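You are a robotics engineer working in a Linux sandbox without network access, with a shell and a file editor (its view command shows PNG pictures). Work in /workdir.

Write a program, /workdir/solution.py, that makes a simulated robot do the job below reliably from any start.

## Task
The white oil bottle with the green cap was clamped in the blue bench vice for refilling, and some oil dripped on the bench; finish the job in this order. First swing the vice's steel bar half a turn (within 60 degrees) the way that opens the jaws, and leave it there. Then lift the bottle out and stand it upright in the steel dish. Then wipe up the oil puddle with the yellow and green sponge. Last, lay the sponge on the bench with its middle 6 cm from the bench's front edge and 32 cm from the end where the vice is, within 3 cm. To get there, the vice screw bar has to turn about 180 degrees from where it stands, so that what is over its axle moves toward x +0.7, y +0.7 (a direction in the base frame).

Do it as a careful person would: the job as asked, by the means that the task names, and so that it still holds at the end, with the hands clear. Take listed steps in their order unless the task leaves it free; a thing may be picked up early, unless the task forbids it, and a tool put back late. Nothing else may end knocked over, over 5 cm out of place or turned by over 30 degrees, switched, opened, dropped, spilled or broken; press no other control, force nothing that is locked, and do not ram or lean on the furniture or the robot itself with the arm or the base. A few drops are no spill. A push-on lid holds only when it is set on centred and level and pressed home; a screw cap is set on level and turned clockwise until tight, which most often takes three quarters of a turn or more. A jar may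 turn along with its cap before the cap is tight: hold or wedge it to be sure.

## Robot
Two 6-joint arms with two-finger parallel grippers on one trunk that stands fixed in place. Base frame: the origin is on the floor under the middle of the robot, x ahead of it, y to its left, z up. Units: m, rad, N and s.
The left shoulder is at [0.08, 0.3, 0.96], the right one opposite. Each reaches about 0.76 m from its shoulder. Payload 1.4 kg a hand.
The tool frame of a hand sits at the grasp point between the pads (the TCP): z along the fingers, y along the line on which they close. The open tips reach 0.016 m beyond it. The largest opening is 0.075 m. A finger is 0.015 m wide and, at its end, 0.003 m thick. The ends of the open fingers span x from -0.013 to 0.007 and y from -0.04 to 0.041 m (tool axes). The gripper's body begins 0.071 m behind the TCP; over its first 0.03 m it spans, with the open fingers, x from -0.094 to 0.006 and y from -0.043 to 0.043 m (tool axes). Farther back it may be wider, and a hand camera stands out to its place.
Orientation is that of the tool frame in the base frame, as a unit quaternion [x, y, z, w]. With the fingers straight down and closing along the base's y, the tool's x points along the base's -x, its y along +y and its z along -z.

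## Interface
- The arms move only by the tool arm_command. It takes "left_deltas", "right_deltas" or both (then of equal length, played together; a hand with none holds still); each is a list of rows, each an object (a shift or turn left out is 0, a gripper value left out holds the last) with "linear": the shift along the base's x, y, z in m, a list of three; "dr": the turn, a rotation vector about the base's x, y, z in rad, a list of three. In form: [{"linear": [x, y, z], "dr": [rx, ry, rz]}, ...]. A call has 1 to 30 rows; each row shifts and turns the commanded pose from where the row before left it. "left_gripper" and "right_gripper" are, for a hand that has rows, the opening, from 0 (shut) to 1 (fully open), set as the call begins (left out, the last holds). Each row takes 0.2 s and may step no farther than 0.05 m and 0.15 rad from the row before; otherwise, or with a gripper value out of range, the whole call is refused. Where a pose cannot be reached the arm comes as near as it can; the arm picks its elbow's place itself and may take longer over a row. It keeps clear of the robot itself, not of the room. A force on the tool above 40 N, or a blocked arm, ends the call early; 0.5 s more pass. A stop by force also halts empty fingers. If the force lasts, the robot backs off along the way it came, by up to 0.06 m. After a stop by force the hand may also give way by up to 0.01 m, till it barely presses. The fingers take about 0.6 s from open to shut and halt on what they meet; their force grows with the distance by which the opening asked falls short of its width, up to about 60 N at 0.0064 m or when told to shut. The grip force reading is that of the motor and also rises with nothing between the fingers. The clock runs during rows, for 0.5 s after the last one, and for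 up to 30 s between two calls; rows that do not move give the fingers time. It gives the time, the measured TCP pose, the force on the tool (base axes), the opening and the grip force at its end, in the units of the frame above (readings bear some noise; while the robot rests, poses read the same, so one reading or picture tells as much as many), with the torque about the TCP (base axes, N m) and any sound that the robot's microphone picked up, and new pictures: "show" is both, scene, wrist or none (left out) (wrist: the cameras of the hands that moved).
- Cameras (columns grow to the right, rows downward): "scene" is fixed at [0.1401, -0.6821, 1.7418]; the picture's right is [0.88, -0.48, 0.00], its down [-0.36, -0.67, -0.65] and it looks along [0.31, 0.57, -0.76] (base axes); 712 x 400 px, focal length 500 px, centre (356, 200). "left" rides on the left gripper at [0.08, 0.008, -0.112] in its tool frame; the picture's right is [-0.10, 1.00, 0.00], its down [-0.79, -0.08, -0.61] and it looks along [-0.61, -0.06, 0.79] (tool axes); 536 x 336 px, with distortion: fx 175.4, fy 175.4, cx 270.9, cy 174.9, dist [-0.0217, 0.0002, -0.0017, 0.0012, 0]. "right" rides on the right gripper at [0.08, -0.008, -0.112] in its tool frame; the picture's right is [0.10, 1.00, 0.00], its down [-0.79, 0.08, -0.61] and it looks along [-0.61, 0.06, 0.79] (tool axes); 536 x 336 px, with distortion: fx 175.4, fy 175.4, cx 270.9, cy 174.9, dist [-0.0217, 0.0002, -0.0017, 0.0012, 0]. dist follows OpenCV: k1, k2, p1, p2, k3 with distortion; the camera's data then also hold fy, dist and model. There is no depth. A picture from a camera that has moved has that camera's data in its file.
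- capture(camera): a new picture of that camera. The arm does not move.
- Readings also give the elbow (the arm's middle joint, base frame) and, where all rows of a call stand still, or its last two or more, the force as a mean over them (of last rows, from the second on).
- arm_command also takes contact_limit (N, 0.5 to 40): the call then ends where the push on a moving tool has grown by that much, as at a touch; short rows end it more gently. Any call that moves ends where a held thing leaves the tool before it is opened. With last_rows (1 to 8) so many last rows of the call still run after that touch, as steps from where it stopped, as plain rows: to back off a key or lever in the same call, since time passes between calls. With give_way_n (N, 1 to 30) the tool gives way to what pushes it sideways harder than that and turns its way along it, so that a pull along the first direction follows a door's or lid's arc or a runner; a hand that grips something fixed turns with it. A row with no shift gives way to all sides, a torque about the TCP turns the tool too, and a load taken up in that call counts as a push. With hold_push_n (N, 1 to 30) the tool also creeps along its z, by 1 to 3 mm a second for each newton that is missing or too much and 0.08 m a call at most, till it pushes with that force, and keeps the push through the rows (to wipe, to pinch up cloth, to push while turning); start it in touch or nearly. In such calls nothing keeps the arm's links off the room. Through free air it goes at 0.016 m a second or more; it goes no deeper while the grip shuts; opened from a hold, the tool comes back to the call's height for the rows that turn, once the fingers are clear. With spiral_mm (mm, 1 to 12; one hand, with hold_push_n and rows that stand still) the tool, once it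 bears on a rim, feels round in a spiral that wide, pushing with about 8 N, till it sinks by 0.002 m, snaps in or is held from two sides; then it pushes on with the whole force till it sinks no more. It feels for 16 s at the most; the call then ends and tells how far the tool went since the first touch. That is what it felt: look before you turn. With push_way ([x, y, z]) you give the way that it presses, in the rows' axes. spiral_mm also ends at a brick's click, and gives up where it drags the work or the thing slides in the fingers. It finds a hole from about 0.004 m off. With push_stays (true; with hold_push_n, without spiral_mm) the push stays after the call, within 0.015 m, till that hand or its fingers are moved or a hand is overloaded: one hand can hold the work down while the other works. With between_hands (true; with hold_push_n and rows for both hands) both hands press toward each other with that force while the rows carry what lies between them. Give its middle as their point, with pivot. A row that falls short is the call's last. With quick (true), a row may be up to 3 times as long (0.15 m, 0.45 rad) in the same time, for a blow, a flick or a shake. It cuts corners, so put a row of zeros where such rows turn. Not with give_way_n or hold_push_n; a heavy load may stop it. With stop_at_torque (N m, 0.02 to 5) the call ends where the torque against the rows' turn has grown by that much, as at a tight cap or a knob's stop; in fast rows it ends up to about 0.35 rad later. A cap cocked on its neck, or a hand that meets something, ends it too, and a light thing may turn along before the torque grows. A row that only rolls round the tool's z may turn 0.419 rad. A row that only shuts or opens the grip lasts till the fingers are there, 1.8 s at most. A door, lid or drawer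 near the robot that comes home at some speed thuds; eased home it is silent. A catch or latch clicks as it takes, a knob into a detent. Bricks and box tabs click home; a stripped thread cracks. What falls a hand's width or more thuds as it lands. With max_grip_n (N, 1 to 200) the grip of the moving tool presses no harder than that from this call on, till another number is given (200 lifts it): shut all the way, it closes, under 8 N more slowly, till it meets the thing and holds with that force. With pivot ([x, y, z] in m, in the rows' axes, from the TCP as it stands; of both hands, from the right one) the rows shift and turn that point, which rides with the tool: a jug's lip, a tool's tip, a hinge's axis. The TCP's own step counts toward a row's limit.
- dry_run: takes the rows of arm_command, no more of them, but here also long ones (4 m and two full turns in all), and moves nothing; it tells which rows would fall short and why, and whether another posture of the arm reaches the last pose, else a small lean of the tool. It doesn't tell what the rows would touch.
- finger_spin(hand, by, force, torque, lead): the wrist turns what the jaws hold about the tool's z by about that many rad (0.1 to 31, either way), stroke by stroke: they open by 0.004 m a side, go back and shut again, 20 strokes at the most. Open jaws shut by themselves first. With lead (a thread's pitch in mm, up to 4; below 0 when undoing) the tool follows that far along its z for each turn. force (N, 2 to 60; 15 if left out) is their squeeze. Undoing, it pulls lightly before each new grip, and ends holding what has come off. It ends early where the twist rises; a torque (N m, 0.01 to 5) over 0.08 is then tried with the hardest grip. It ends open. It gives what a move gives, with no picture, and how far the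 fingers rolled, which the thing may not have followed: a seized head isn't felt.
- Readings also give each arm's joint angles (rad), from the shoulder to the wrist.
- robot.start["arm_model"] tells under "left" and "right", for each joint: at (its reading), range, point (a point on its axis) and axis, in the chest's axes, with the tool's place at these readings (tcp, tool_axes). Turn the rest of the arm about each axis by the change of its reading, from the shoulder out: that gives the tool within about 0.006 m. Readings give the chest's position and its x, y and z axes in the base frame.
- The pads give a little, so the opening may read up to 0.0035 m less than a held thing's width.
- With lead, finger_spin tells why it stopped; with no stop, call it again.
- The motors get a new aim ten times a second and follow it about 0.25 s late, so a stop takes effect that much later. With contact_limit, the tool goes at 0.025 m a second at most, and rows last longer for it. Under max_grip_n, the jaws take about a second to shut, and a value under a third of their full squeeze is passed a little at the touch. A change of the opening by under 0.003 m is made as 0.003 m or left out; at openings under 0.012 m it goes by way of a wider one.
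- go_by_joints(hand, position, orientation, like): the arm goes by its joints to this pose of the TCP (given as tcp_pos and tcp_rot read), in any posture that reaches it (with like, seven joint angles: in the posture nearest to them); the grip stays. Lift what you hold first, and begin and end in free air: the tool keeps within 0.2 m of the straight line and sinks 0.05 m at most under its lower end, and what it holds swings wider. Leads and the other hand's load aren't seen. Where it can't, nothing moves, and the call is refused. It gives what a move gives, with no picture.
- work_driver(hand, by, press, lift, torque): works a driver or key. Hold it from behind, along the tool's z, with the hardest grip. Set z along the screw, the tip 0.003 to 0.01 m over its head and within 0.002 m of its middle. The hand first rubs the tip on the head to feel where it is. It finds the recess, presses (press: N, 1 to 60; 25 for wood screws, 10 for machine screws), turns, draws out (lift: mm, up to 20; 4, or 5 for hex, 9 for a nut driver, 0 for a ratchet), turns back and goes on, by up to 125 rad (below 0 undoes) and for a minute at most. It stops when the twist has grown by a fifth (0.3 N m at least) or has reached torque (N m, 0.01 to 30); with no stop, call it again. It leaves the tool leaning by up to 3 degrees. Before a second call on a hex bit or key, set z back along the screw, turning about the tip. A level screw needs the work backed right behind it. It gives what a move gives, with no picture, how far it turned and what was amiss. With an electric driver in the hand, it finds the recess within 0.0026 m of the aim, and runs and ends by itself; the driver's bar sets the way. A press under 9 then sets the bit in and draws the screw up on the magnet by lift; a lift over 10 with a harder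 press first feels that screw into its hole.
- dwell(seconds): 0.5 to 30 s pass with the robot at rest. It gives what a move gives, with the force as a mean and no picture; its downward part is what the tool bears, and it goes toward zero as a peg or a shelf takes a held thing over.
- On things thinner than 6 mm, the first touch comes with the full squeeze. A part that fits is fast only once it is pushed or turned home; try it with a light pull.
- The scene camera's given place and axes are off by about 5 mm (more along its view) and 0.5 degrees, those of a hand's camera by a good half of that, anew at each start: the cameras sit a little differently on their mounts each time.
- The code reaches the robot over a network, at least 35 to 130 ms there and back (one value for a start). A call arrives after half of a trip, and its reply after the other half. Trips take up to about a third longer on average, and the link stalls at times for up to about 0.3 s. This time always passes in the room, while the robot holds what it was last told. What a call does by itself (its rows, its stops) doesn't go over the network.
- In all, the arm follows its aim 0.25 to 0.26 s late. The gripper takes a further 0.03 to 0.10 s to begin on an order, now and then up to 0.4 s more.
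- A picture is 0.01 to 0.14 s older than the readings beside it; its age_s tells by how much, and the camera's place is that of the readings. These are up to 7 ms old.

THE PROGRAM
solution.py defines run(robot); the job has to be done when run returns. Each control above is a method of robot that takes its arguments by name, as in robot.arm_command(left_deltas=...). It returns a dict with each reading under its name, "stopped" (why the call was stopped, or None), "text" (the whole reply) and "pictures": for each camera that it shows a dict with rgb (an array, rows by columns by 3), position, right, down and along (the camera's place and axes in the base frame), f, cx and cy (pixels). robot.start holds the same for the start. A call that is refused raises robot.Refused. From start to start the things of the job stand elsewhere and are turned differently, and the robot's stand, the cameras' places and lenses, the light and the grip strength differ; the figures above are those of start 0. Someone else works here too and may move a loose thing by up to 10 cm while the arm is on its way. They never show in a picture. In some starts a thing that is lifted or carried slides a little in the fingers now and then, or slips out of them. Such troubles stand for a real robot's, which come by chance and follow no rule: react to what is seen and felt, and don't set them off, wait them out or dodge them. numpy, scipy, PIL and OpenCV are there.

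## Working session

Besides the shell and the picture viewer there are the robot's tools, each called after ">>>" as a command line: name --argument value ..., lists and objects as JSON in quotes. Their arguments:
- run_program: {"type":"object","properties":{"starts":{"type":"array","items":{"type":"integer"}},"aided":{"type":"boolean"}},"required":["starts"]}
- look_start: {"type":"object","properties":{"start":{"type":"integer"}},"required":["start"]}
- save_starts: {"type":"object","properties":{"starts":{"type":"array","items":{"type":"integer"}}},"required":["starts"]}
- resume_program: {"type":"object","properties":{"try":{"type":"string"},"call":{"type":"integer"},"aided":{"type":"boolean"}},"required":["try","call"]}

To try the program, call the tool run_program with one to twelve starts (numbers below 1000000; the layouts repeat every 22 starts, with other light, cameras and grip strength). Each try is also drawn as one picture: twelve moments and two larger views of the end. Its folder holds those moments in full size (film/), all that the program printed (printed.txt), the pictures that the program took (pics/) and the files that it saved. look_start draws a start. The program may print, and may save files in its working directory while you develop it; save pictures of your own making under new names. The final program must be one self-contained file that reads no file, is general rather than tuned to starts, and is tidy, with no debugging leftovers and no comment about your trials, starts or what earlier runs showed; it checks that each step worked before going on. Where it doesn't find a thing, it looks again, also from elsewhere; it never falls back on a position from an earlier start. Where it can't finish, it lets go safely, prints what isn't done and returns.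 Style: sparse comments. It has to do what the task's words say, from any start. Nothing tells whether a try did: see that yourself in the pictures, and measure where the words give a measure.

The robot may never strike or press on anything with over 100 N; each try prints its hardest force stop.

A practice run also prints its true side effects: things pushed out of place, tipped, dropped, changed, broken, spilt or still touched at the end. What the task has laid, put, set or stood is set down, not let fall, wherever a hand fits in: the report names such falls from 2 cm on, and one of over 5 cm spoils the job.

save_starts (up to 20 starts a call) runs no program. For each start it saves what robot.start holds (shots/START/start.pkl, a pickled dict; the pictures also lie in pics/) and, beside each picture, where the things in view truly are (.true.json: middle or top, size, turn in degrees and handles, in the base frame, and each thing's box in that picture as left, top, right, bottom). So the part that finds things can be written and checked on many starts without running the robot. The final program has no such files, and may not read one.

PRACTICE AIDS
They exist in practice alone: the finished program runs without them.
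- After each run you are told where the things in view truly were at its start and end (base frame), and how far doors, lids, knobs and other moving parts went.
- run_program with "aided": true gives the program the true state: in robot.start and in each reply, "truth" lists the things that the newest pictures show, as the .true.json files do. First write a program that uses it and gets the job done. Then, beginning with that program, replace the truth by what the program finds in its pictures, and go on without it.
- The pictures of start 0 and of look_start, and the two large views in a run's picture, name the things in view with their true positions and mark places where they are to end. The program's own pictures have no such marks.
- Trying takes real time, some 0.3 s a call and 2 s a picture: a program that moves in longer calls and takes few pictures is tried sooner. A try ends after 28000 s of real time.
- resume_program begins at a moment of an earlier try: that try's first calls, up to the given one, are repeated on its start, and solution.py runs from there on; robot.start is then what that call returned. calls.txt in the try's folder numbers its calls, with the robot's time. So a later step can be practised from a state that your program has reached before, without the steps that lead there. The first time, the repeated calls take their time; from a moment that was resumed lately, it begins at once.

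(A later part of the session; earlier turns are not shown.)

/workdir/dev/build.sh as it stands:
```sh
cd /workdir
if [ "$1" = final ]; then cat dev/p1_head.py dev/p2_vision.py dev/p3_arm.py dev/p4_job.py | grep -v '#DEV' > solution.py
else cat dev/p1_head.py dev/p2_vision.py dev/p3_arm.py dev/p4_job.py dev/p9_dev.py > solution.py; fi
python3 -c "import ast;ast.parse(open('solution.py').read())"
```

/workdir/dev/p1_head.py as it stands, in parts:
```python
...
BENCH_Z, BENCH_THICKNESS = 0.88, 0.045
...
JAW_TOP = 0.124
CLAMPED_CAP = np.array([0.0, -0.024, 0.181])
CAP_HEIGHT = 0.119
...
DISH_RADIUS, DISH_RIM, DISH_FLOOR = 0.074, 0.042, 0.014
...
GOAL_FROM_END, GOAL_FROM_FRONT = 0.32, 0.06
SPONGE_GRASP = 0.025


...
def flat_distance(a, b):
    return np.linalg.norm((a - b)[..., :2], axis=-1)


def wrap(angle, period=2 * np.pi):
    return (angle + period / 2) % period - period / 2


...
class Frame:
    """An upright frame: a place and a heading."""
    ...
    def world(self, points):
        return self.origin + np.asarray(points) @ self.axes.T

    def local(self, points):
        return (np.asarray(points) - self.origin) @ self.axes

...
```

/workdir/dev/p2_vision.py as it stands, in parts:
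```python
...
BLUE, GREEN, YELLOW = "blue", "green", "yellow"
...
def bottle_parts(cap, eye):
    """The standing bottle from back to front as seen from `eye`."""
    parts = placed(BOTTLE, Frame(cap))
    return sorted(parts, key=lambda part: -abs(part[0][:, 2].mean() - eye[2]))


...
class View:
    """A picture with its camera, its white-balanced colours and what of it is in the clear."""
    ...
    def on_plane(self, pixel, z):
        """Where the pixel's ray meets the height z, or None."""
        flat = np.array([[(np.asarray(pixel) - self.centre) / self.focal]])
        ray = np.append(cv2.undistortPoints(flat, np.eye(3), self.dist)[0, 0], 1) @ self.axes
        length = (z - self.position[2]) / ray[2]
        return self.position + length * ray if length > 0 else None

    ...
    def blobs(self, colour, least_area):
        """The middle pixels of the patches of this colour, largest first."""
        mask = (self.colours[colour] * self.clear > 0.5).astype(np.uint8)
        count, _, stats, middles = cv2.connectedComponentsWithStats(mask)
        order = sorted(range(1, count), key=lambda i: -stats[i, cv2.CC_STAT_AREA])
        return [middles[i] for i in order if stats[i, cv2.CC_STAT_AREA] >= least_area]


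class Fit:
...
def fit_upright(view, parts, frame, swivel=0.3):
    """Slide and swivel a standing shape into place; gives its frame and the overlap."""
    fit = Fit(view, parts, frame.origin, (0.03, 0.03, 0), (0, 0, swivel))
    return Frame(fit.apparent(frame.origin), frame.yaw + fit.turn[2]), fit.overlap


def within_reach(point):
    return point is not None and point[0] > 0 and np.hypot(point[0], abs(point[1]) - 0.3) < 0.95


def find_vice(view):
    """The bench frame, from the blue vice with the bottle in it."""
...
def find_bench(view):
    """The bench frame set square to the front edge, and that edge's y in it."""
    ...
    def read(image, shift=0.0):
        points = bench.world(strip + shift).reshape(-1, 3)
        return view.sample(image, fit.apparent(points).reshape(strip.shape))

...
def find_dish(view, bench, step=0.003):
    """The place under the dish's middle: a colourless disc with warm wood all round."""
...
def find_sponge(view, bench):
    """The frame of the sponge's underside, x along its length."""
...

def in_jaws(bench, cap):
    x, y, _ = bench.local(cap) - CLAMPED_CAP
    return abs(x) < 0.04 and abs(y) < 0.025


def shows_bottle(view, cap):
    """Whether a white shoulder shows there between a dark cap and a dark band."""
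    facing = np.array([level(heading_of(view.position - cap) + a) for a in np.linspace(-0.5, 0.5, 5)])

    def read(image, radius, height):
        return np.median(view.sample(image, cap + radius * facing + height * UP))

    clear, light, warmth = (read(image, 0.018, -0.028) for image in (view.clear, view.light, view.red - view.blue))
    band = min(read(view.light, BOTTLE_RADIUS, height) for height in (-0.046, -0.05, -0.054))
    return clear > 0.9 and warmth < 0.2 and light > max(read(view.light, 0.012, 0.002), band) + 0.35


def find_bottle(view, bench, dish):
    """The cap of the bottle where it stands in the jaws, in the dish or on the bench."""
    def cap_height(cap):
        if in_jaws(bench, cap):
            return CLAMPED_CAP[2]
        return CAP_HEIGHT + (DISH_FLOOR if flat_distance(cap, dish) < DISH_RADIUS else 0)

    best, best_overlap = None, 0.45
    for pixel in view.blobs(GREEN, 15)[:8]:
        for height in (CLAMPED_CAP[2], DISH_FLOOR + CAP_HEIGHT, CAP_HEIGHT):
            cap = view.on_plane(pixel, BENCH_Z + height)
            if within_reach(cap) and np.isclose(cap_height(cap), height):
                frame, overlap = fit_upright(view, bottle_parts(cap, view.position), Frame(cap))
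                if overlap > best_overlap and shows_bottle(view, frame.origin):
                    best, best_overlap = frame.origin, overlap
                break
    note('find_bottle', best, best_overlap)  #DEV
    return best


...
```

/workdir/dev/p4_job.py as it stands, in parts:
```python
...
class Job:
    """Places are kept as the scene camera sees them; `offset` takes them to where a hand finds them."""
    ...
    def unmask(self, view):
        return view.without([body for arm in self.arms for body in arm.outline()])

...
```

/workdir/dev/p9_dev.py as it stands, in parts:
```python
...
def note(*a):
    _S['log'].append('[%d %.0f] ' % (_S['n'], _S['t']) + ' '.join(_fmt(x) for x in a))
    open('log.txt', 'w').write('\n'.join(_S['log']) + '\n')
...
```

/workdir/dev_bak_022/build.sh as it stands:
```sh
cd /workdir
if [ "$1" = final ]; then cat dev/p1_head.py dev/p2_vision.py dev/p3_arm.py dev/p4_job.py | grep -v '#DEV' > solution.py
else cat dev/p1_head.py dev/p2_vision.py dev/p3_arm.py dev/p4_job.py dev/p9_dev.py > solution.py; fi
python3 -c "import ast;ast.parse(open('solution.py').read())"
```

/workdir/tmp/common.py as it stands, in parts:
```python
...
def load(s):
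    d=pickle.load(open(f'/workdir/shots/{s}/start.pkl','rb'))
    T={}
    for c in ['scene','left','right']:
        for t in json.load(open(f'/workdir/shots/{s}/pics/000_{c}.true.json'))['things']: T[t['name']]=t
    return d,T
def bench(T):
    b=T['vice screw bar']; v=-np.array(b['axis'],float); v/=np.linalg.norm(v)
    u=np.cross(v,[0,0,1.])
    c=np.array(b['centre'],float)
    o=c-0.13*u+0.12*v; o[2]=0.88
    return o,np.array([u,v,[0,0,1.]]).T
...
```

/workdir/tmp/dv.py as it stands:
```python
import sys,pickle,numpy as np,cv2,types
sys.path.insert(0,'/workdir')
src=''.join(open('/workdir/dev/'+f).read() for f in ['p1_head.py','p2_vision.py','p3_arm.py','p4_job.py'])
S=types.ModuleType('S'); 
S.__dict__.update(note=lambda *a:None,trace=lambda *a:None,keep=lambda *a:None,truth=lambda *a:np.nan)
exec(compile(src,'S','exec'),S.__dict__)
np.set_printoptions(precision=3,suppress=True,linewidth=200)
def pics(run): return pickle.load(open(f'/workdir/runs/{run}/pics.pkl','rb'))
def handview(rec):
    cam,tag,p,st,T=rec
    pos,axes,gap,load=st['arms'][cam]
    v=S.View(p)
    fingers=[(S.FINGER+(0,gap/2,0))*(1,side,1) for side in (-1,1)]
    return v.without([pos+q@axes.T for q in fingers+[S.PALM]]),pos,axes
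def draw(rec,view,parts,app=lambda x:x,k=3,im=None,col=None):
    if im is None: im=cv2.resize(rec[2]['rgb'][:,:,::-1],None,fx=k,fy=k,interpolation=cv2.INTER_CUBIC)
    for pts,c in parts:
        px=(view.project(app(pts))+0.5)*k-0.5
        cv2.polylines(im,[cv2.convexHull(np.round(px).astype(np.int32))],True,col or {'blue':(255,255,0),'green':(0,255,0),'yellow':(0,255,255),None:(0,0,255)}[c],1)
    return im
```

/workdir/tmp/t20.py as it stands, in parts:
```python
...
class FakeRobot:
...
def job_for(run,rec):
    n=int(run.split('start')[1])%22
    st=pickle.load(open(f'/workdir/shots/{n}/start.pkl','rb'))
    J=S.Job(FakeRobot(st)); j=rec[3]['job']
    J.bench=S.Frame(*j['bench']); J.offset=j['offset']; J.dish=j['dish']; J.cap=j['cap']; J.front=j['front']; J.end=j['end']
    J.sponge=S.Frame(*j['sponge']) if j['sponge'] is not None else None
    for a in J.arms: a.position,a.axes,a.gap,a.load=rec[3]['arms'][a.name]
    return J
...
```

```bash
cd /workdir/tmp; cat > t26.py <<'EOF'
from t20 import *
import json
from multiprocessing import Pool
def one(n):
    st=pickle.load(open(f'/workdir/shots/{n}/start.pkl','rb'))
    T=json.load(open(f'/workdir/shots/{n}/pics/000_scene.true.json'))
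    T={t['name']:t for t in (T if isinstance(T,list) else T.get('things',T.get('truth')))}
    J=S.Job(FakeRobot(st)); v=J.unmask(J.first_view)
    b=S.find_vice(v)
    g=lambda k: np.array(T[k]['centre']) if k in T else np.full(3,np.nan)
    if b is None: return n,None
    fb=S.find_bench(v); d=S.find_dish(v,b); s=S.find_sponge(v,b)
    e=lambda a,k: -1 if a is None else 1000*S.flat_distance(a,g(k))
    cap=S.find_bottle(v,b,g('steel parts dish'))
    return n,(e(b.world(S.HUB),'vice screw bar'),np.degrees(S.wrap(b.yaw,np.pi/4)),1000*fb[1] if fb else 99,e(d,'steel parts dish'),e(s and s.origin,'sponge'),e(cap,'silicone oil bottle'))
if __name__=='__main__':
    with Pool(4) as p: R=p.map(one,range(1000,1080))
    print('no vice',[n for n,r in R if r is None])
    A=np.array([r for n,r in R if r is not None]); print(np.nanpercentile(A,[0,5,50,95,100],axis=0))
    for n,r in R:
        if r is not None and (min(r[3:])<0 or max(r[0],*r[3:])>22 or abs(r[1])>2.5 or r[2]>50): print(n,n%22,np.array(r).round(1))
EOF
python3 t26.py
```

```text
no vice []
[[ 0.818 -0.894 -8.196  0.277  0.448 -1.   ]
 [ 2.077 -0.546 -4.978  2.207  1.478  1.281]
 [ 7.754  0.017 -2.056  7.709  8.082  6.978]
 [19.857  0.809 10.742 19.302 17.727 19.833]
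 [36.068  1.473 99.    27.503 27.214 35.33 ]]
1014 2 [12.4  0.5 -2.3 11.4 11.1 -1. ]
1016 4 [36.1  0.4 -2.2 27.5 27.2 35.3]
1026 14 [31.2 -0.6 -2.1 19.5 17.6 30.7]
1034 0 [ 3.7 -0.9 99.   7.6  5.4  1.9]
1036 2 [14.9 -0.2 -2.   9.6  8.8 -1. ]
1054 20 [23.1 -0.3 -1.  14.  11.5 22. ]
1056 0 [ 9.8 -0.3 99.   4.4  7.3  7.2]
1059 3 [ 4.9 -0.  99.   5.6  4.   5.8]
1068 12 [16.7 -0.4 -0.1 21.6 24.7 14.9]
1077 21 [ 8.7  0.1 99.  10.4  8.3 12. ]
```

```bash
cd /workdir; sh dev/build.sh
```

```text
(no output)
```

>>> run_program --starts '[1016,1026,1014,1036,1034,1059,1068,1077]' --aided true

```text
start 1016: the program ran to its end; ended at 238 s after 158 calls; force stops 0; side effects: none; picture: runs/028_start1016/film.png
truly, at the start (base frame, m): vice screw bar middle [0.622, 0.043, 0.926], turned to 2880.0 degrees (shut 0.0, open 200.0); silicone oil bottle middle [0.693, -0.021, 1.004], turned -135.0 degrees; steel parts dish middle [0.622, -0.368, 0.901], turned -135.0 degrees; sponge middle [0.452, -0.39, 0.896]; ink pad middle [0.3, -0.583, 0.888], turned -135.0 degrees; battery charger middle [0.544, -0.573, 0.904], turned -135.0 degrees; spare battery pack middle [0.559, -0.587, 0.927], turned -135.0 degrees; left side bench drawer middle [0.658, -0.414, 0.741], slid to 0.0 (shut 0.0, open 0.385); vice jaw middle [0.675, -0.01, 0.95], slid to 0.048 (shut 0.0, open 0.08)
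truly, at the end (base frame, m): vice screw bar middle [0.62, 0.045, 0.926], turned to 3054.0 degrees (shut 0.0, open 200.0); silicone oil bottle middle [0.628, -0.373, 0.955], turned -167.0 degrees; steel parts dish middle [0.622, -0.368, 0.901], turned -135.0 degrees; sponge middle [0.614, -0.208, 0.896]; side bench top top [0.402, -0.783, 0.88], turned -135.0 degrees; rubber stamp middle [0.191, -0.672, 0.919], turned -135.0 degrees; ink pad middle [0.3, -0.583, 0.888], turned -135.0 degrees; motor test switch middle [0.127, -0.905, 0.951], turned to 0.0 degrees (shut 0.0, open 60.0); parts scale tare button middle [0.325, -0.756, 0.899], slid to -0.0 (shut 0.0, open 0.002)
truly, parts that move: vice screw bar turns from 0 (shut) to 200 (open) degrees: 2880 at the start, 2880 to 3054 on the way, 3054 at the end; left side bench drawer slides from 0 (shut) to 385 (open) mm: 0 at the start, 0 to 0 on the way, 0 at the end; vice jaw slides from 0 (shut) to 80 (open) mm: 48 at the start, 48 to 50.9 on the way, 50.9 at the end; motor test switch turns from 0 (shut) to 60 (open) degrees: 0 at the start, 0 to 0 on the way, 0 at the end; second right small parts cabinet drawer slides from 0 (shut) to 125 (open) mm: 0 at the start, 0 to 0 on the way, 0 at the end; top right small parts cabinet drawer slides from 0 (shut) to 125 (open) mm: 0 at the start, 0 to 0 on the way, 0 at the end; third right small parts cabinet drawer slides from 0 (shut) to 125 (open) mm: 0 at the start, 0 to 0 on the way, 0 at the end; second third small parts cabinet drawer slides from 0 (shut) to 125 (open) mm: 0 at the start, 0 to 0 on the way, 0 at the end

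start 1026: the program ran to its end; ended at 214 s after 159 calls; force stops 0; side effects: none; picture: runs/028_start1026/film.png
truly, at the start (base frame, m): vice screw bar middle [0.622, 0.043, 0.926], turned to 2880.0 degrees (shut 0.0, open 200.0); silicone oil bottle middle [0.693, -0.021, 1.004], turned -135.0 degrees; steel parts dish middle [0.622, -0.368, 0.901], turned -135.0 degrees; sponge middle [0.495, -0.303, 0.896]; ink pad middle [0.3, -0.583, 0.888], turned -135.0 degrees; battery charger middle [0.544, -0.573, 0.904], turned -135.0 degrees; spare battery pack middle [0.559, -0.587, 0.927], turned -135.0 degrees; left side bench drawer middle [0.658, -0.414, 0.741], slid to 0.0 (shut 0.0, open 0.385); vice jaw middle [0.675, -0.01, 0.95], slid to 0.048 (shut 0.0, open 0.08)
truly, at the end (base frame, m): vice screw bar middle [0.62, 0.045, 0.926], turned to 3053.8 degrees (shut 0.0, open 200.0); silicone oil bottle middle [0.618, -0.377, 0.955], turned -166.0 degrees; steel parts dish middle [0.622, -0.368, 0.901], turned -135.0 degrees; sponge middle [0.613, -0.211, 0.896]; lid middle [0.618, -0.377, 1.012], turned -166.0 degrees; ink pad middle [0.3, -0.583, 0.888], turned -135.0 degrees; battery charger middle [0.544, -0.573, 0.904], turned -135.0 degrees; spare battery pack middle [0.559, -0.587, 0.927], turned -135.0 degrees
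truly, parts that move: vice screw bar turns from 0 (shut) to 200 (open) degrees: 2880 at the start, 2880 to 3053.8 on the way, 3053.8 at the end; left side bench drawer slides from 0 (shut) to 385 (open) mm: 0 at the start, 0 to 0 on the way, 0 at the end; vice jaw slides from 0 (shut) to 80 (open) mm: 48 at the start, 48 to 50.9 on the way, 50.9 at the end; second right small parts cabinet drawer slides from 0 (shut) to 125 (open) mm: 0 at the start, 0 to 0 on the way, 0 at the end; top right small parts cabinet drawer slides from 0 (shut) to 125 (open) mm: 0 at the start, 0 to 0 on the way, 0 at the end; third right small parts cabinet drawer slides from 0 (shut) to 125 (open) mm: 0 at the start, 0 to 0 on the way, 0 at the end; second third small parts cabinet drawer slides from 0 (shut) to 125 (open) mm: 0 at the start, 0 to 0 on the way, 0 at the end; bottom right small parts cabinet drawer slides from 0 (shut) to 125 (open) mm: 0 at the start, 0 to 0 on the way, 0 at the end

start 1014: the program ran to its end; ended at 222 s after 173 calls; force stops 0; side effects: none; picture: runs/028_start1014/film.png
truly, at the start (base frame, m): vice screw bar middle [0.36, 0.17, 0.926], turned to 2880.0 degrees (shut 0.0, open 200.0); silicone oil bottle middle [0.455, 0.175, 1.004], turned -90.0 degrees; steel parts dish middle [0.67, -0.122, 0.901], turned -177.0 degrees; sponge middle [0.546, -0.263, 0.896]; vice jaw middle [0.435, 0.17, 0.95], slid to 0.048 (shut 0.0, open 0.08); lid middle [0.455, 0.175, 1.061], turned -90.0 degrees; ink pad middle [0.575, -0.5, 0.888], turned -90.0 degrees; battery charger middle [0.74, -0.32, 0.904], turned -90.0 degrees; spare battery pack middle [0.76, -0.32, 0.927], turned -90.0 degrees; rubber stamp middle [0.56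, -0.64, 0.919], turned -90.0 degrees; left side bench drawer middle [0.708, -0.127, 0.741], slid to 0.0 (shut 0.0, open 0.385); parts scale tare button middle [0.714, -0.605, 0.899], slid to -0.0 (shut 0.0, open 0.002); route card middle [0.8, 0.1, 0.881], turned -90.0 degrees
truly, at the end (base frame, m): vice screw bar middle [0.357, 0.17, 0.926], turned to 3064.5 degrees (shut 0.0, open 200.0); silicone oil bottle middle [0.669, -0.115, 0.955], turned -144.0 degrees; steel parts dish middle [0.67, -0.122, 0.901], turned -177.0 degrees; sponge middle [0.535, -0.015, 0.896]; side bench top top [0.788, -0.57, 0.88], turned -90.0 degrees; vice jaw middle [0.431, 0.17, 0.95], slid to 0.0511 (shut 0.0, open 0.08); ink pad middle [0.575, -0.5, 0.888], turned -90.0 degrees; rubber stamp middle [0.56, -0.64, 0.919], turned -90.0 degrees; lid middle [0.669, -0.115, 1.012], turned -144.0 degrees
truly, parts that move: vice screw bar turns from 0 (shut) to 200 (open) degrees: 2880 at the start, 2880 to 3064.5 on the way, 3064.5 at the end; vice jaw slides from 0 (shut) to 80 (open) mm: 48 at the start, 48 to 51.1 on the way, 51.1 at the end; left side bench drawer slides from 0 (shut) to 385 (open) mm: 0 at the start, 0 to 0 on the way, 0 at the end; parts scale tare button slides from 0 (shut) to 2 (open) mm: -0 at the start, -0 to -0 on the way, -0 at the end; top right small parts cabinet drawer slides from 0 (shut) to 125 (open) mm: 0 at the start, 0 to 0 on the way, 0 at the end; second right small parts cabinet drawer slides from 0 (shut) to 125 (open) mm: 0 at the start, 0 to 0 on the way, 0 at the end; top third small parts cabinet drawer slides from 0 (shut) to 125 (open) mm: 0 at the start, 0 to 0 on the way, 0 at the end; second third small parts cabinet drawer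 slides from 0 (shut) to 125 (open) mm: 0 at the start, 0 to 0 on the way, 0 at the end

start 1036: the program ran to its end; ended at 147 s after 120 calls; force stops 0; side effects: oil bottle tipped; oil bottle was dropped, not set down; sponge was laid on the spill, not wiped over it; picture: runs/028_start1036/film.png
truly, at the start (base frame, m): vice screw bar middle [0.36, 0.17, 0.926], turned to 2880.0 degrees (shut 0.0, open 200.0); silicone oil bottle middle [0.455, 0.175, 1.004], turned -90.0 degrees; steel parts dish middle [0.67, -0.122, 0.901], turned -177.0 degrees; sponge middle [0.546, -0.263, 0.896]; vice jaw middle [0.435, 0.17, 0.95], slid to 0.048 (shut 0.0, open 0.08); lid middle [0.455, 0.175, 1.061], turned -90.0 degrees; ink pad middle [0.575, -0.5, 0.888], turned -90.0 degrees; battery charger middle [0.74, -0.32, 0.904], turned -90.0 degrees; spare battery pack middle [0.76, -0.32, 0.927], turned -90.0 degrees; rubber stamp middle [0.56, -0.64, 0.919], turned -90.0 degrees; left side bench drawer middle [0.708, -0.127, 0.741], slid to 0.0 (shut 0.0, open 0.385); parts scale tare button middle [0.714, -0.605, 0.899], slid to -0.0 (shut 0.0, open 0.002); route card middle [0.8, 0.1, 0.881], turned -90.0 degrees
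truly, at the end (base frame, m): vice screw bar middle [0.357, 0.17, 0.926], turned to 3053.5 degrees (shut 0.0, open 200.0); silicone oil bottle middle [-0.139, 0.38, 0.023], turned 52.0 degrees; steel parts dish middle [0.67, -0.122, 0.901], turned -177.0 degrees; sponge middle [0.546, -0.263, 0.896]; side bench top top [0.788, -0.57, 0.88], turned -90.0 degrees; vice jaw middle [0.432, 0.17, 0.95], slid to 0.0509 (shut 0.0, open 0.08); ink pad middle [0.575, -0.5, 0.888], turned -90.0 degrees; rubber stamp middle [0.56, -0.64, 0.919], turned -90.0 degrees
truly, parts that move: vice screw bar turns from 0 (shut) to 200 (open) degrees: 2880 at the start, 2880 to 3053.5 on the way, 3053.5 at the end; vice jaw slides from 0 (shut) to 80 (open) mm: 48 at the start, 48 to 50.9 on the way, 50.9 at the end; left side bench drawer slides from 0 (shut) to 385 (open) mm: 0 at the start, 0 to 0 on the way, 0 at the end; parts scale tare button slides from 0 (shut) to 2 (open) mm: -0 at the start, -0 to -0 on the way, -0 at the end
Stopped: the standing bottle was not found. Not done: standing the bottle in the dish, wiping up the oil, laying the sponge down.

start 1034: the program ran to its end; ended at 194 s after 152 calls; force stops 0; side effects: none; picture: runs/028_start1034/film.png
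truly, at the start (base frame, m): vice screw bar middle [0.587, 0.078, 0.926], turned to 2880.0 degrees (shut 0.0, open 200.0); silicone oil bottle middle [0.658, 0.014, 1.004], turned -135.0 degrees; steel parts dish middle [0.587, -0.332, 0.901], turned -135.0 degrees; sponge middle [0.433, -0.385, 0.896]; ink pad middle [0.265, -0.548, 0.888], turned -135.0 degrees; battery charger middle [0.509, -0.537, 0.904], turned -135.0 degrees; spare battery pack middle [0.523, -0.552, 0.927], turned -135.0 degrees; left side bench drawer middle [0.623, -0.379, 0.741], slid to 0.0 (shut 0.0, open 0.385); vice jaw middle [0.64, 0.025, 0.95], slid to 0.048 (shut 0.0, open 0.08); lid middle [0.658, 0.014, 1.061], turned -135.0 degrees
truly, at the end (base frame, m): vice screw bar middle [0.585, 0.08, 0.926], turned to 3043.5 degrees (shut 0.0, open 200.0); silicone oil bottle middle [0.581, -0.334, 0.955], turned 179.0 degrees; steel parts dish middle [0.587, -0.332, 0.901], turned -135.0 degrees; sponge middle [0.582, -0.186, 0.896]; lid middle [0.581, -0.334, 1.012], turned 179.0 degrees; ink pad middle [0.265, -0.548, 0.888], turned -135.0 degrees; battery charger middle [0.509, -0.537, 0.904], turned -135.0 degrees; spare battery pack middle [0.523, -0.552, 0.927], turned -135.0 degrees; vice jaw middle [0.638, 0.027, 0.95], slid to 0.0507 (shut 0.0, open 0.08)
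truly, parts that move: vice screw bar turns from 0 (shut) to 200 (open) degrees: 2880 at the start, 2880 to 3043.5 on the way, 3043.5 at the end; left side bench drawer slides from 0 (shut) to 385 (open) mm: 0 at the start, 0 to 0 on the way, 0 at the end; vice jaw slides from 0 (shut) to 80 (open) mm: 48 at the start, 48 to 50.7 on the way, 50.7 at the end; second right small parts cabinet drawer slides from 0 (shut) to 125 (open) mm: 0 at the start, 0 to 0 on the way, 0 at the end; top right small parts cabinet drawer slides from 0 (shut) to 125 (open) mm: 0 at the start, 0 to 0 on the way, 0 at the end; third right small parts cabinet drawer slides from 0 (shut) to 125 (open) mm: 0 at the start, 0 to 0 on the way, 0 at the end; second third small parts cabinet drawer slides from 0 (shut) to 125 (open) mm: 0 at the start, 0 to 0 on the way, 0 at the end; top third small parts cabinet drawer slides from 0 (shut) to 125 (open) mm: 0 at the start, 0 to 0 on the way, 0 at the end

start 1059: the program ran to its end; ended at 212 s after 159 calls; force stops 0; side effects: none; picture: runs/028_start1059/film.png
truly, at the start (base frame, m): vice screw bar middle [0.551, 0.043, 0.926], turned to 2880.0 degrees (shut 0.0, open 200.0); silicone oil bottle middle [0.621, -0.029, 1.004], turned -32.0 degrees; steel parts dish middle [0.554, -0.387, 0.901], turned -57.0 degrees; sponge middle [0.424, -0.292, 0.896]; battery charger middle [0.474, -0.573, 0.904], turned -135.0 degrees; left side bench drawer middle [0.587, -0.414, 0.741], slid to 0.0 (shut 0.0, open 0.385); spare battery pack middle [0.488, -0.587, 0.927], turned -135.0 degrees; vice jaw middle [0.604, -0.01, 0.95], slid to 0.048 (shut 0.0, open 0.08); lid middle [0.621, -0.029, 1.061], turned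 -32.0 degrees
truly, at the end (base frame, m): vice screw bar middle [0.549, 0.045, 0.926], turned to 3047.7 degrees (shut 0.0, open 200.0); silicone oil bottle middle [0.557, -0.38, 0.955], turned -68.0 degrees; steel parts dish middle [0.554, -0.387, 0.901], turned -57.0 degrees; sponge middle [0.54, -0.218, 0.896]; lid middle [0.557, -0.38, 1.012], turned -68.0 degrees; vice jaw middle [0.602, -0.008, 0.95], slid to 0.0508 (shut 0.0, open 0.08); ink pad middle [0.23, -0.583, 0.888], turned -135.0 degrees; battery charger middle [0.474, -0.573, 0.904], turned -135.0 degrees; spare battery pack middle [0.488, -0.587, 0.927], turned -135.0 degrees
truly, parts that move: vice screw bar turns from 0 (shut) to 200 (open) degrees: 2880 at the start, 2880 to 3047.7 on the way, 3047.7 at the end; left side bench drawer slides from 0 (shut) to 385 (open) mm: 0 at the start, 0 to 0 on the way, 0 at the end; vice jaw slides from 0 (shut) to 80 (open) mm: 48 at the start, 48 to 50.8 on the way, 50.8 at the end; top right small parts cabinet drawer slides from 0 (shut) to 125 (open) mm: 0 at the start, 0 to 0 on the way, 0 at the end; second right small parts cabinet drawer slides from 0 (shut) to 125 (open) mm: 0 at the start, 0 to 0 on the way, 0 at the end; third right small parts cabinet drawer slides from 0 (shut) to 125 (open) mm: 0 at the start, 0 to 0 on the way, 0 at the end; top third small parts cabinet drawer slides from 0 (shut) to 125 (open) mm: 0 at the start, 0 to 0 on the way, 0 at the end; second third small parts cabinet drawer slides from 0 (shut) to 125 (open) mm: 0 at the start, 0 to 0 on the way, 0 at the end

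start 1068: the program ran to its end; ended at 214 s after 159 calls; force stops 0; side effects: none; picture: runs/028_start1068/film.png
truly, at the start (base frame, m): vice screw bar middle [0.587, 0.007, 0.926], turned to 2880.0 degrees (shut 0.0, open 200.0); silicone oil bottle middle [0.658, -0.057, 1.004], turned -135.0 degrees; steel parts dish middle [0.587, -0.403, 0.901], turned -135.0 degrees; sponge middle [0.445, -0.356, 0.896]; side bench top top [0.366, -0.819, 0.88], turned -135.0 degrees; ink pad middle [0.265, -0.619, 0.888], turned -135.0 degrees; battery charger middle [0.509, -0.608, 0.904], turned -135.0 degrees; left side bench drawer middle [0.623, -0.449, 0.741], slid to 0.0 (shut 0.0, open 0.385); spare battery pack middle [0.523, -0.622, 0.927], turned -135.0 degrees; vice jaw middle [0.64, -0.046, 0.95], slid to 0.048 (shut 0.0, open 0.08); rubber stamp middle [0.156, -0.707, 0.919], turned -135.0 degrees
truly, at the end (base frame, m): vice screw bar middle [0.585, 0.009, 0.926], turned to 3052.4 degrees (shut 0.0, open 200.0); silicone oil bottle middle [0.588, -0.41, 0.955], turned -170.0 degrees; steel parts dish middle [0.587, -0.403, 0.901], turned -135.0 degrees; sponge middle [0.585, -0.256, 0.896]; side bench top top [0.366, -0.819, 0.88], turned -135.0 degrees; lid middle [0.588, -0.41, 1.012], turned -170.0 degrees; ink pad middle [0.265, -0.619, 0.888], turned -135.0 degrees; battery charger middle [0.509, -0.608, 0.904], turned -135.0 degrees; spare battery pack middle [0.523, -0.622, 0.927], turned -135.0 degrees; rubber stamp middle [0.156, -0.707, 0.919], turned -135.0 degrees
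truly, parts that move: vice screw bar turns from 0 (shut) to 200 (open) degrees: 2880 at the start, 2880 to 3052.4 on the way, 3052.4 at the end; left side bench drawer slides from 0 (shut) to 385 (open) mm: 0 at the start, 0 to 0 on the way, 0 at the end; vice jaw slides from 0 (shut) to 80 (open) mm: 48 at the start, 48 to 50.9 on the way, 50.9 at the end; second right small parts cabinet drawer slides from 0 (shut) to 125 (open) mm: 0 at the start, 0 to 0 on the way, 0 at the end; top right small parts cabinet drawer slides from 0 (shut) to 125 (open) mm: 0 at the start, 0 to 0 on the way, 0 at the end; third right small parts cabinet drawer slides from 0 (shut) to 125 (open) mm: 0 at the start, 0 to 0 on the way, 0 at the end; bottom right small parts cabinet drawer slides from 0 (shut) to 125 (open) mm: 0 at the start, 0 to 0 on the way, 0 at the end; bottom third small parts cabinet drawer slides from 0 (shut) to 125 (open) mm: 0 at the start, 0 to 0 on the way, 0 at the end

start 1077: the program ran to its end; ended at 245 s after 152 calls; force stops 0; side effects: none; picture: runs/028_start1077/film.png
truly, at the start (base frame, m): vice screw bar middle [0.622, 0.113, 0.926], turned to 2880.0 degrees (shut 0.0, open 200.0); silicone oil bottle middle [0.693, 0.049, 1.004], turned -135.0 degrees; steel parts dish middle [0.635, -0.298, 0.901], turned 141.0 degrees; sponge middle [0.472, -0.351, 0.896]; ink pad middle [0.3, -0.512, 0.888], turned -135.0 degrees; battery charger middle [0.544, -0.502, 0.904], turned -135.0 degrees; spare battery pack middle [0.559, -0.516, 0.927], turned -135.0 degrees; vice jaw middle [0.675, 0.06, 0.95], slid to 0.048 (shut 0.0, open 0.08); left side bench drawer middle [0.658, -0.343, 0.741], slid to 0.0 (shut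 0.0, open 0.385); lid middle [0.693, 0.049, 1.061], turned -135.0 degrees; parts scale middle [0.424, -0.707, 0.889], turned -135.0 degrees
truly, at the end (base frame, m): vice screw bar middle [0.62, 0.115, 0.926], turned to 3049.8 degrees (shut 0.0, open 200.0); silicone oil bottle middle [0.636, -0.287, 0.955], turned -178.0 degrees; steel parts dish middle [0.635, -0.299, 0.901], turned 142.0 degrees; sponge middle [0.617, -0.157, 0.896]; side bench top top [0.402, -0.713, 0.88], turned -135.0 degrees; rubber stamp middle [0.191, -0.601, 0.919], turned -135.0 degrees; ink pad middle [0.3, -0.512, 0.888], turned -135.0 degrees; motor test switch middle [0.127, -0.834, 0.951], turned to 0.0 degrees (shut 0.0, open 60.0); parts scale tare button middle [0.325, -0.685, 0.899], slid to -0.0 (shut 0.0, open 0.002); parts scale middle [0.424, -0.707, 0.889], turned -135.0 degrees; right side bench drawer middle [0.202, -0.8, 0.741], slid to 0.0 (shut 0.0, open 0.385); motor test stand cord middle [0.3, -0.886, 0.889]
truly, parts that move: vice screw bar turns from 0 (shut) to 200 (open) degrees: 2880 at the start, 2880 to 3049.8 on the way, 3049.8 at the end; vice jaw slides from 0 (shut) to 80 (open) mm: 48 at the start, 48 to 50.8 on the way, 50.8 at the end; left side bench drawer slides from 0 (shut) to 385 (open) mm: 0 at the start, 0 to 0 on the way, 0 at the end; second right small parts cabinet drawer slides from 0 (shut) to 125 (open) mm: 0 at the start, 0 to 0 on the way, 0 at the end; top right small parts cabinet drawer slides from 0 (shut) to 125 (open) mm: 0 at the start, 0 to 0 on the way, 0 at the end; third right small parts cabinet drawer slides from 0 (shut) to 125 (open) mm: 0 at the start, 0 to 0 on the way, 0 at the end; second third small parts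 cabinet drawer slides from 0 (shut) to 125 (open) mm: 0 at the start, 0 to 0 on the way, 0 at the end; top third small parts cabinet drawer slides from 0 (shut) to 125 (open) mm: 0 at the start, 0 to 0 on the way, 0 at the end
```

```bash
cd /workdir; grep -n -B22 -A8 SLIPPED runs/028_start1036/log.txt | grep -v DRY | cut -c1-175; echo; grep -h "lift \[\|bottle plan\|cap fit" runs/028_start1014/log.txt | cut -c1-160
```

```text
95-[65 73] cap fit [ 15.7   2.9 -15.1] [-0.689  1.697  1.638] 0.868 1.000 err [10.9 -1.9 -5. ]
96-[65 73] bottle plan right 14.000 20.950 strain 0
97-[66 74]       . right [0.444 0.129 1.084] lead [ 1.7  2.4 -0.3] gap 0.0749 gf 0.200 F [-3.3, -5.3, -1.8]
98-[67 74] cap fit [-2.4  0.6 -0.7] [-0.603  0.256  0.951] 0.874 1.000 err [ 8.4 -1.2 -5.7]
99-[67 74] bottle plan right 14.000 20.741 strain 0
100-[68 76]       . right [0.454 0.15  1.061] lead [0.1 3.7 0.4] gap 0.0749 gf 0.000 F [-4.5, -4.7, -1.4]
101-[69 77]       . right [0.461 0.174 1.06 ] lead [-0.2  3.  -4. ] gap 0.0749 gf 0.000 F [-7.8, -8.0, -1.8]
102-[70 78]       . right [0.461 0.174 1.058] lead [-0.4  2.3 -6.5] gap 0.0749 gf 0.000 F [-1.6, -2.8, -0.3]
103-[71 78]       . right [0.46  0.174 1.054] lead [ 0.2  2.3 -5.6] gap 0.0749 gf 0.100 F [-5.0, -5.7, -0.8]
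104-[72 82]       . right [0.46  0.174 1.054] lead [ 0.2  2.1 -5. ] gap 0.0224 gf 30.200 F [-1.9, -2.9, 0.0]
105-[72 82] gripped 0.022 30.200 [-0.648  0.128 -1.521]
106-[73 83]       . right [0.461 0.172 1.065] lead [0.1 3.5 8.2] gap 0.0224 gf 29.900 F [-4.4, -4.9, -2.6]
107-[73 83] lift [ 0.2 -1.4  9.9] lead [0.1 3.5 8.2] 1.276 0.022 [0.453 0.173 1.015] 1 pitch 15.840
108-[74 85]       . right [0.461 0.174 1.094] lead [-0.9  3.  15.8] gap 0.0236 gf 0.800 F [-1.4, -1.9, -2.7]
109-[74 85] lift [ 1.   0.5 38.4] lead [-0.9  3.  15.8] 1.182 0.024 [0.455 0.176 1.034] 0 pitch 14.556
110-[75 86]       . right [0.46  0.174 1.13 ] lead [-0.7  3.2  9.6] gap 0.0226 gf 32.100 F [-5.4, -5.6, -5.7]
111-[75 86] lift [-0.1 -0.2 75.2] lead [-0.7  3.2  9.6] 1.045 0.023 [0.454 0.176 1.07 ] 1 pitch 13.508
112-[76 87]       . right [0.46  0.174 1.148] lead [0.1 2.7 8.6] gap 0.0226 gf 31.700 F [-5.6, -5.7, -4.6]
113-[76 87] lift [-0.8  0.4 93. ] lead [0.1 2.7 8.6] 0.922 0.023 [0.453 0.177 1.088] 1 pitch 13.695
114-[77 87] route right 20 clear 0.028 
115-[78 90] NEWKEYS {'stopped in row 6 (right hand)': 'the held thing left the tool; the commanded pose is now the measured one'}
116-[78 90] STOPPED stopped in row 6 (right hand): the held thing left the tool; the commanded pose is now the measured one
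117:[78 90] SLIPPED [0.446 0.119 1.17 ] 0.000
118-[79 90]       . right [0.446 0.12  1.167] lead [-0.1 -0.7 -2.1] gap 0.0000 gf 19.700 F [1.4, 1.8, 2.9]
119-[80 92]       . right [0.446 0.12  1.167] lead [-0.3 -0.4 -2. ] gap 0.0747 gf 0.000 F [2.0, 2.2, 1.8]
120-[81 94]       . right [0.426 0.068 1.201] lead [-2.3 -1.9  0.7] gap 0.0747 gf 0.000 F [0.5, 0.9, 0.4]
121-[82 94] route right 20 clear 0.040 
122-[83 98]       . right [ 0.327 -0.37   1.102] lead [-3.7 -0.4 -2.4] gap 0.0747 gf 0.100 F [3.2, 0.2, 3.0]
123-[84 98] find_bottle [0.345 0.29  0.999] 0.453
124-[84 98] bottle [0.345 0.29  0.999] err [ -53.   140.6 -130.7] 0
125-[85 98] dish [ 0.666 -0.114  0.88 ] err [ 8.3 -4.7 -5.7]

[72 76] cap fit [22.3  9.4 -9.3] [-0.638  1.206  1.604] 0.876 1.000 err [11.4  6.9 -2. ]
[72 76] bottle plan right 12.000 21.050 strain 0
[74 78] cap fit [-1.035  1.114  1.539] [-0.4  2.5  0.5] 0.890 1.000 err [10.3  8.  -0.5]
[74 78] bottle plan right 12.000 20.913 strain 0
[79 86] lift [ 0.5 -0.6  8.8] lead [-0.5  2.1 10.8] 1.258 0.021 [0.452 0.172 1.012] 2 pitch 13.668
[80 88] lift [ 0.7  0.  44.5] lead [-1.2  2.1 12.3] 1.131 0.021 [0.452 0.174 1.047] 1 pitch 12.545
[81 90] lift [-0.4  0.1 72.8] lead [-0.8  2.   8.6] 1.028 0.021 [0.452 0.175 1.076] 1 pitch 11.467
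[82 91] lift [-1.2 -1.9 90.3] lead [ 0.4  1.  10.3] 0.953 0.021 [0.449 0.175 1.094] 1 pitch 10.985
```

View /workdir/runs/028_start1036/film.png

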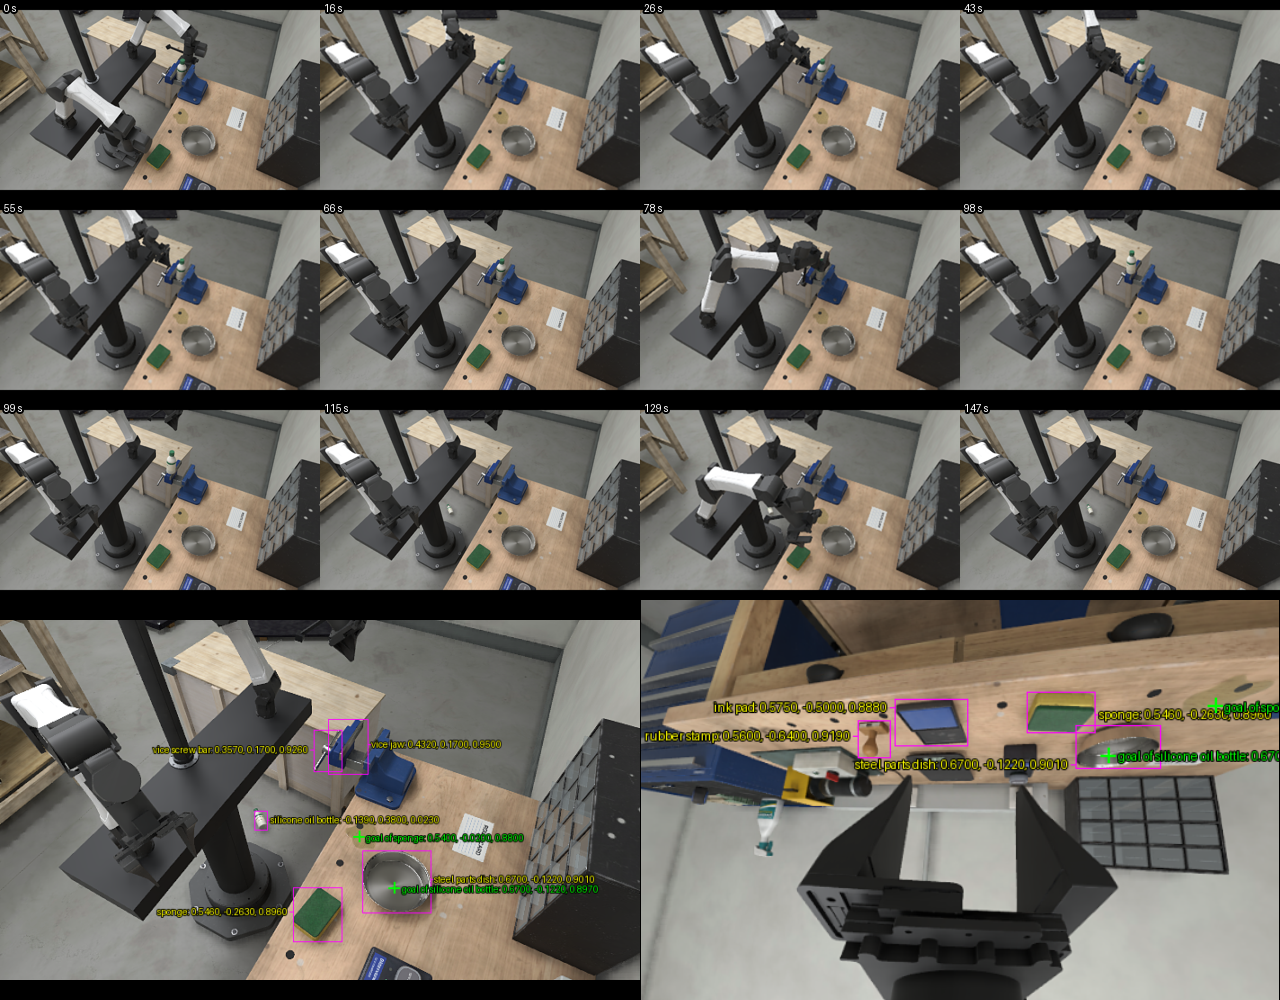

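```bash
cd /workdir; sed -n '126,150p' runs/028_start1036/log.txt | grep -v DRY | cut -c1-150; python3 - <<'EOF'
p='dev/p1_head.py'; s=open(p).read()
s=s.replace("SPONGE_GRASP = 0.025\n","BOTTLE_GRASP, SPONGE_GRASP = 0.113, 0.025\n")
open(p,'w').write(s)

p='dev/p2_vision.py'; s=open(p).read()
a=s.index('def in_jaws'); b=s.index('def shows_bottle')
s=s[:a]+'''def over_jaws(bench, point):
    x, y, _ = bench.local(point) - CLAMPED_CAP
    return abs(x) < 0.085 and abs(y) < 0.065


'''+s[b:]
a=s.index('def find_bottle'); b=s.index("    note('find_bottle'")
s=s[:a]+'''def find_bottle(view, bench, dish):
    """The cap of the bottle where it stands: between or on the jaws, in the dish or on the bench."""
    def cap_heights(cap):
        if over_jaws(bench, cap):
            return CLAMPED_CAP[2], JAW_TOP + CAP_HEIGHT
        if flat_distance(cap, dish) < DISH_RADIUS:
            return DISH_FLOOR + CAP_HEIGHT,
        return (CAP_HEIGHT,) if bench.local(cap)[1] > 0 else ()

    best, best_overlap = None, 0.45
    heights = CLAMPED_CAP[2], JAW_TOP + CAP_HEIGHT, DISH_FLOOR + CAP_HEIGHT, CAP_HEIGHT
    for pixel, height in itertools.product(view.blobs(GREEN, 15)[:8], heights):
        cap = view.on_plane(pixel, BENCH_Z + height)
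        if within_reach(cap) and height in cap_heights(cap):
            frame, overlap = fit_upright(view, bottle_parts(cap, view.position), Frame(cap))
            if overlap > best_overlap and shows_bottle(view, frame.origin):
                best, best_overlap = frame.origin, overlap
'''+s[b:]
open(p,'w').write(s)
EOF
cd tmp; cat > t27.py <<'EOF'
from t20 import *
from multiprocessing import Pool
def one(d):
    run=os.path.basename(d); P=pics(run); out=[]
    for i,rec in enumerate(P):
        if rec[0]!='scene' or not rec[1].startswith('views') or rec[3]['job']['dish'] is None or i>12: continue
        J=job_for(run,rec); v=J.unmask(S.View(rec[2]))
        if J.cap is None: continue
        log=[]; S.note=lambda *a: log.append(a)
        ovs=[]; fu=S.fit_upright
        def spy(view,parts,frame,swivel=0.3):
            r=fu(view,parts,frame,swivel); ovs.append((round(float(frame.origin[2]-S.BENCH_Z),3),round(float(r[1]),2))); return r
        S.fit_upright=spy
        c=S.find_bottle(v,J.bench,J.dish); S.fit_upright=fu
        out.append((run,i,None if c is None else J.bench.local(c).round(3),round(float(log[-1][2]),2),[o for o in ovs if o[1]>0.45]))
    return out
if __name__=='__main__':
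    with Pool(4) as p: R=sum(p.map(one,sorted(glob.glob('/workdir/runs/02[0238]*')+glob.glob('/workdir/runs/01[68]*'))),[])
    print(len(R))
    for r in R:
        hs={h for h,o in r[4] if o>r[3]-0.12}
        if r[2] is None or r[2][2]>0.2 or r[2][2]<0.125 or len(hs)>1: print(r)
EOF
python3 t27.py | cut -c1-200 | head -60
```

```text
[86 98] route right 25 clear 0.022 
[87 104] SOUND heard thud, thud, thud
[87 104] NEWKEYS {'heard': 'thud, thud, thud'}
[87 104]       . right [0.323 0.208 1.043] lead [ 0.7  1.5 -8.8] gap 0.0747 gf 0.100 F [1.9, 2.4, 2.4]
[88 106]       . right [0.323 0.208 1.043] lead [ 0.1  2.  -8.2] gap 0.0747 gf 0.000 F [-0.2, -0.3, 1.8]
[90 107]       . right [0.323 0.208 1.043] lead [ 0.6  1.8 -5.1] gap 0.0747 gf 0.000 F [-0.8, -2.3, 1.2]
[91 108]       . right [0.323 0.208 1.043] lead [ 0.6  1.7 -5. ] gap 0.0747 gf 0.100 F [-0.5, -0.6, 0.6]
[92 110]       . right [0.299 0.159 1.084] lead [-2.4 -0.7 -1.4] gap 0.0747 gf 0.000 F [2.2, 3.7, 1.3]
[93 110] route right 21 clear 0.072 
[94 115]       . right [ 0.325 -0.369  1.097] lead [-1.9 -1.3  2.8] gap 0.0747 gf 0.000 F [0.9, 1.0, -1.9]
[95 115] find_bottle None 0.450
[96 115] route left 6 clear 0.082 
[97 116]       . left [0.288 0.282 1.109] lead [-2.   0.   2.3] gap 0.0000 gf 39.500 F [0.6, 1.0, -1.7]
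[99 116] route left 6 clear 0.082 
[100 118]       . left [0.323 0.37  1.102] lead [-0.1  0.5 -1.9] gap 0.0000 gf 40.100 F [0.6, 0.5, 1.3]
[100 118] find_bottle None 0.450
[101 118] route right 16 clear 0.097 
[102 122]       . right [ 0.522 -0.065  1.054] lead [ 0.8  1.8 -2. ] gap 0.0747 gf 0.000 F [5.2, 2.8, 5.3]
[104 122] route right 16 clear 0.099 
[105 126]       . right [ 0.325 -0.37   1.102] lead [-1.6 -0.7 -2.3] gap 0.0747 gf 0.000 F [1.6, 1.4, 2.7]
[105 126] find_bottle None 0.450
[106 126] route right 13 clear 0.121 
[107 129]       . right [ 0.561 -0.242  1.054] lead [ 3.1  3.1 -2.2] gap 0.0747 gf 0.000 F [-11.7, -1.1, -5.9]
[109 129] route right 13 clear 0.133 
[110 133]       . right [ 0.324 -0.37   1.102] lead [-0.7 -0.7 -1.7] gap 0.0747 gf 0.100 F [2.4, 1.8, 2.5]
242
('016_start60', 4, array([-0.003, -0.027,  0.181]), 0.67, [(0.181, 0.67), (0.243, 0.56)])
('016_start62', 4, array([-0.005, -0.029,  0.181]), 0.83, [(0.181, 0.83), (0.243, 0.76)])
('016_start62', 5, array([-0.005, -0.029,  0.181]), 0.83, [(0.181, 0.83), (0.243, 0.76)])
('018_start64', 4, array([-0.004, -0.028,  0.181]), 0.86, [(0.181, 0.86), (0.243, 0.76)])
('018_start64', 5, array([-0.004, -0.028,  0.181]), 0.86, [(0.181, 0.86), (0.243, 0.76)])
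('020_start41', 4, array([-0.004, -0.029,  0.181]), 0.86, [(0.181, 0.86), (0.243, 0.77), (0.119, 0.5)])
('020_start41', 5, array([-0.004, -0.029,  0.181]), 0.86, [(0.181, 0.86), (0.243, 0.77), (0.119, 0.54)])
('022_start40', 4, array([-0.004, -0.028,  0.181]), 0.81, [(0.181, 0.81), (0.243, 0.73)])
('022_start40', 5, array([-0.004, -0.028,  0.181]), 0.81, [(0.181, 0.81), (0.243, 0.73)])
('023_start0', 4, array([-0.005, -0.029,  0.181]), 0.79, [(0.181, 0.79), (0.243, 0.7)])
('023_start0', 5, array([-0.005, -0.029,  0.181]), 0.79, [(0.181, 0.79), (0.243, 0.71)])
('023_start19', 4, array([-0.003, -0.03 ,  0.181]), 0.78, [(0.181, 0.78), (0.243, 0.67)])
('023_start19', 5, array([-0.003, -0.03 ,  0.181]), 0.76, [(0.181, 0.76), (0.243, 0.66)])
('028_start1014', 4, array([-0.004, -0.031,  0.181]), 0.8, [(0.181, 0.8), (0.243, 0.7)])
('028_start1026', 4, array([-0.005, -0.03 ,  0.181]), 0.81, [(0.181, 0.81), (0.243, 0.79)])
('028_start1026', 5, array([-0.006, -0.03 ,  0.181]), 0.79, [(0.181, 0.79), (0.243, 0.79)])
('028_start1036', 8, array([ 0.035, -0.069,  0.243]), 0.72, [(0.243, 0.72)])
('028_start1036', 9, array([ 0.036, -0.069,  0.243]), 0.72, [(0.243, 0.72)])
('028_start1036', 11, None, 0.45, [])
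```

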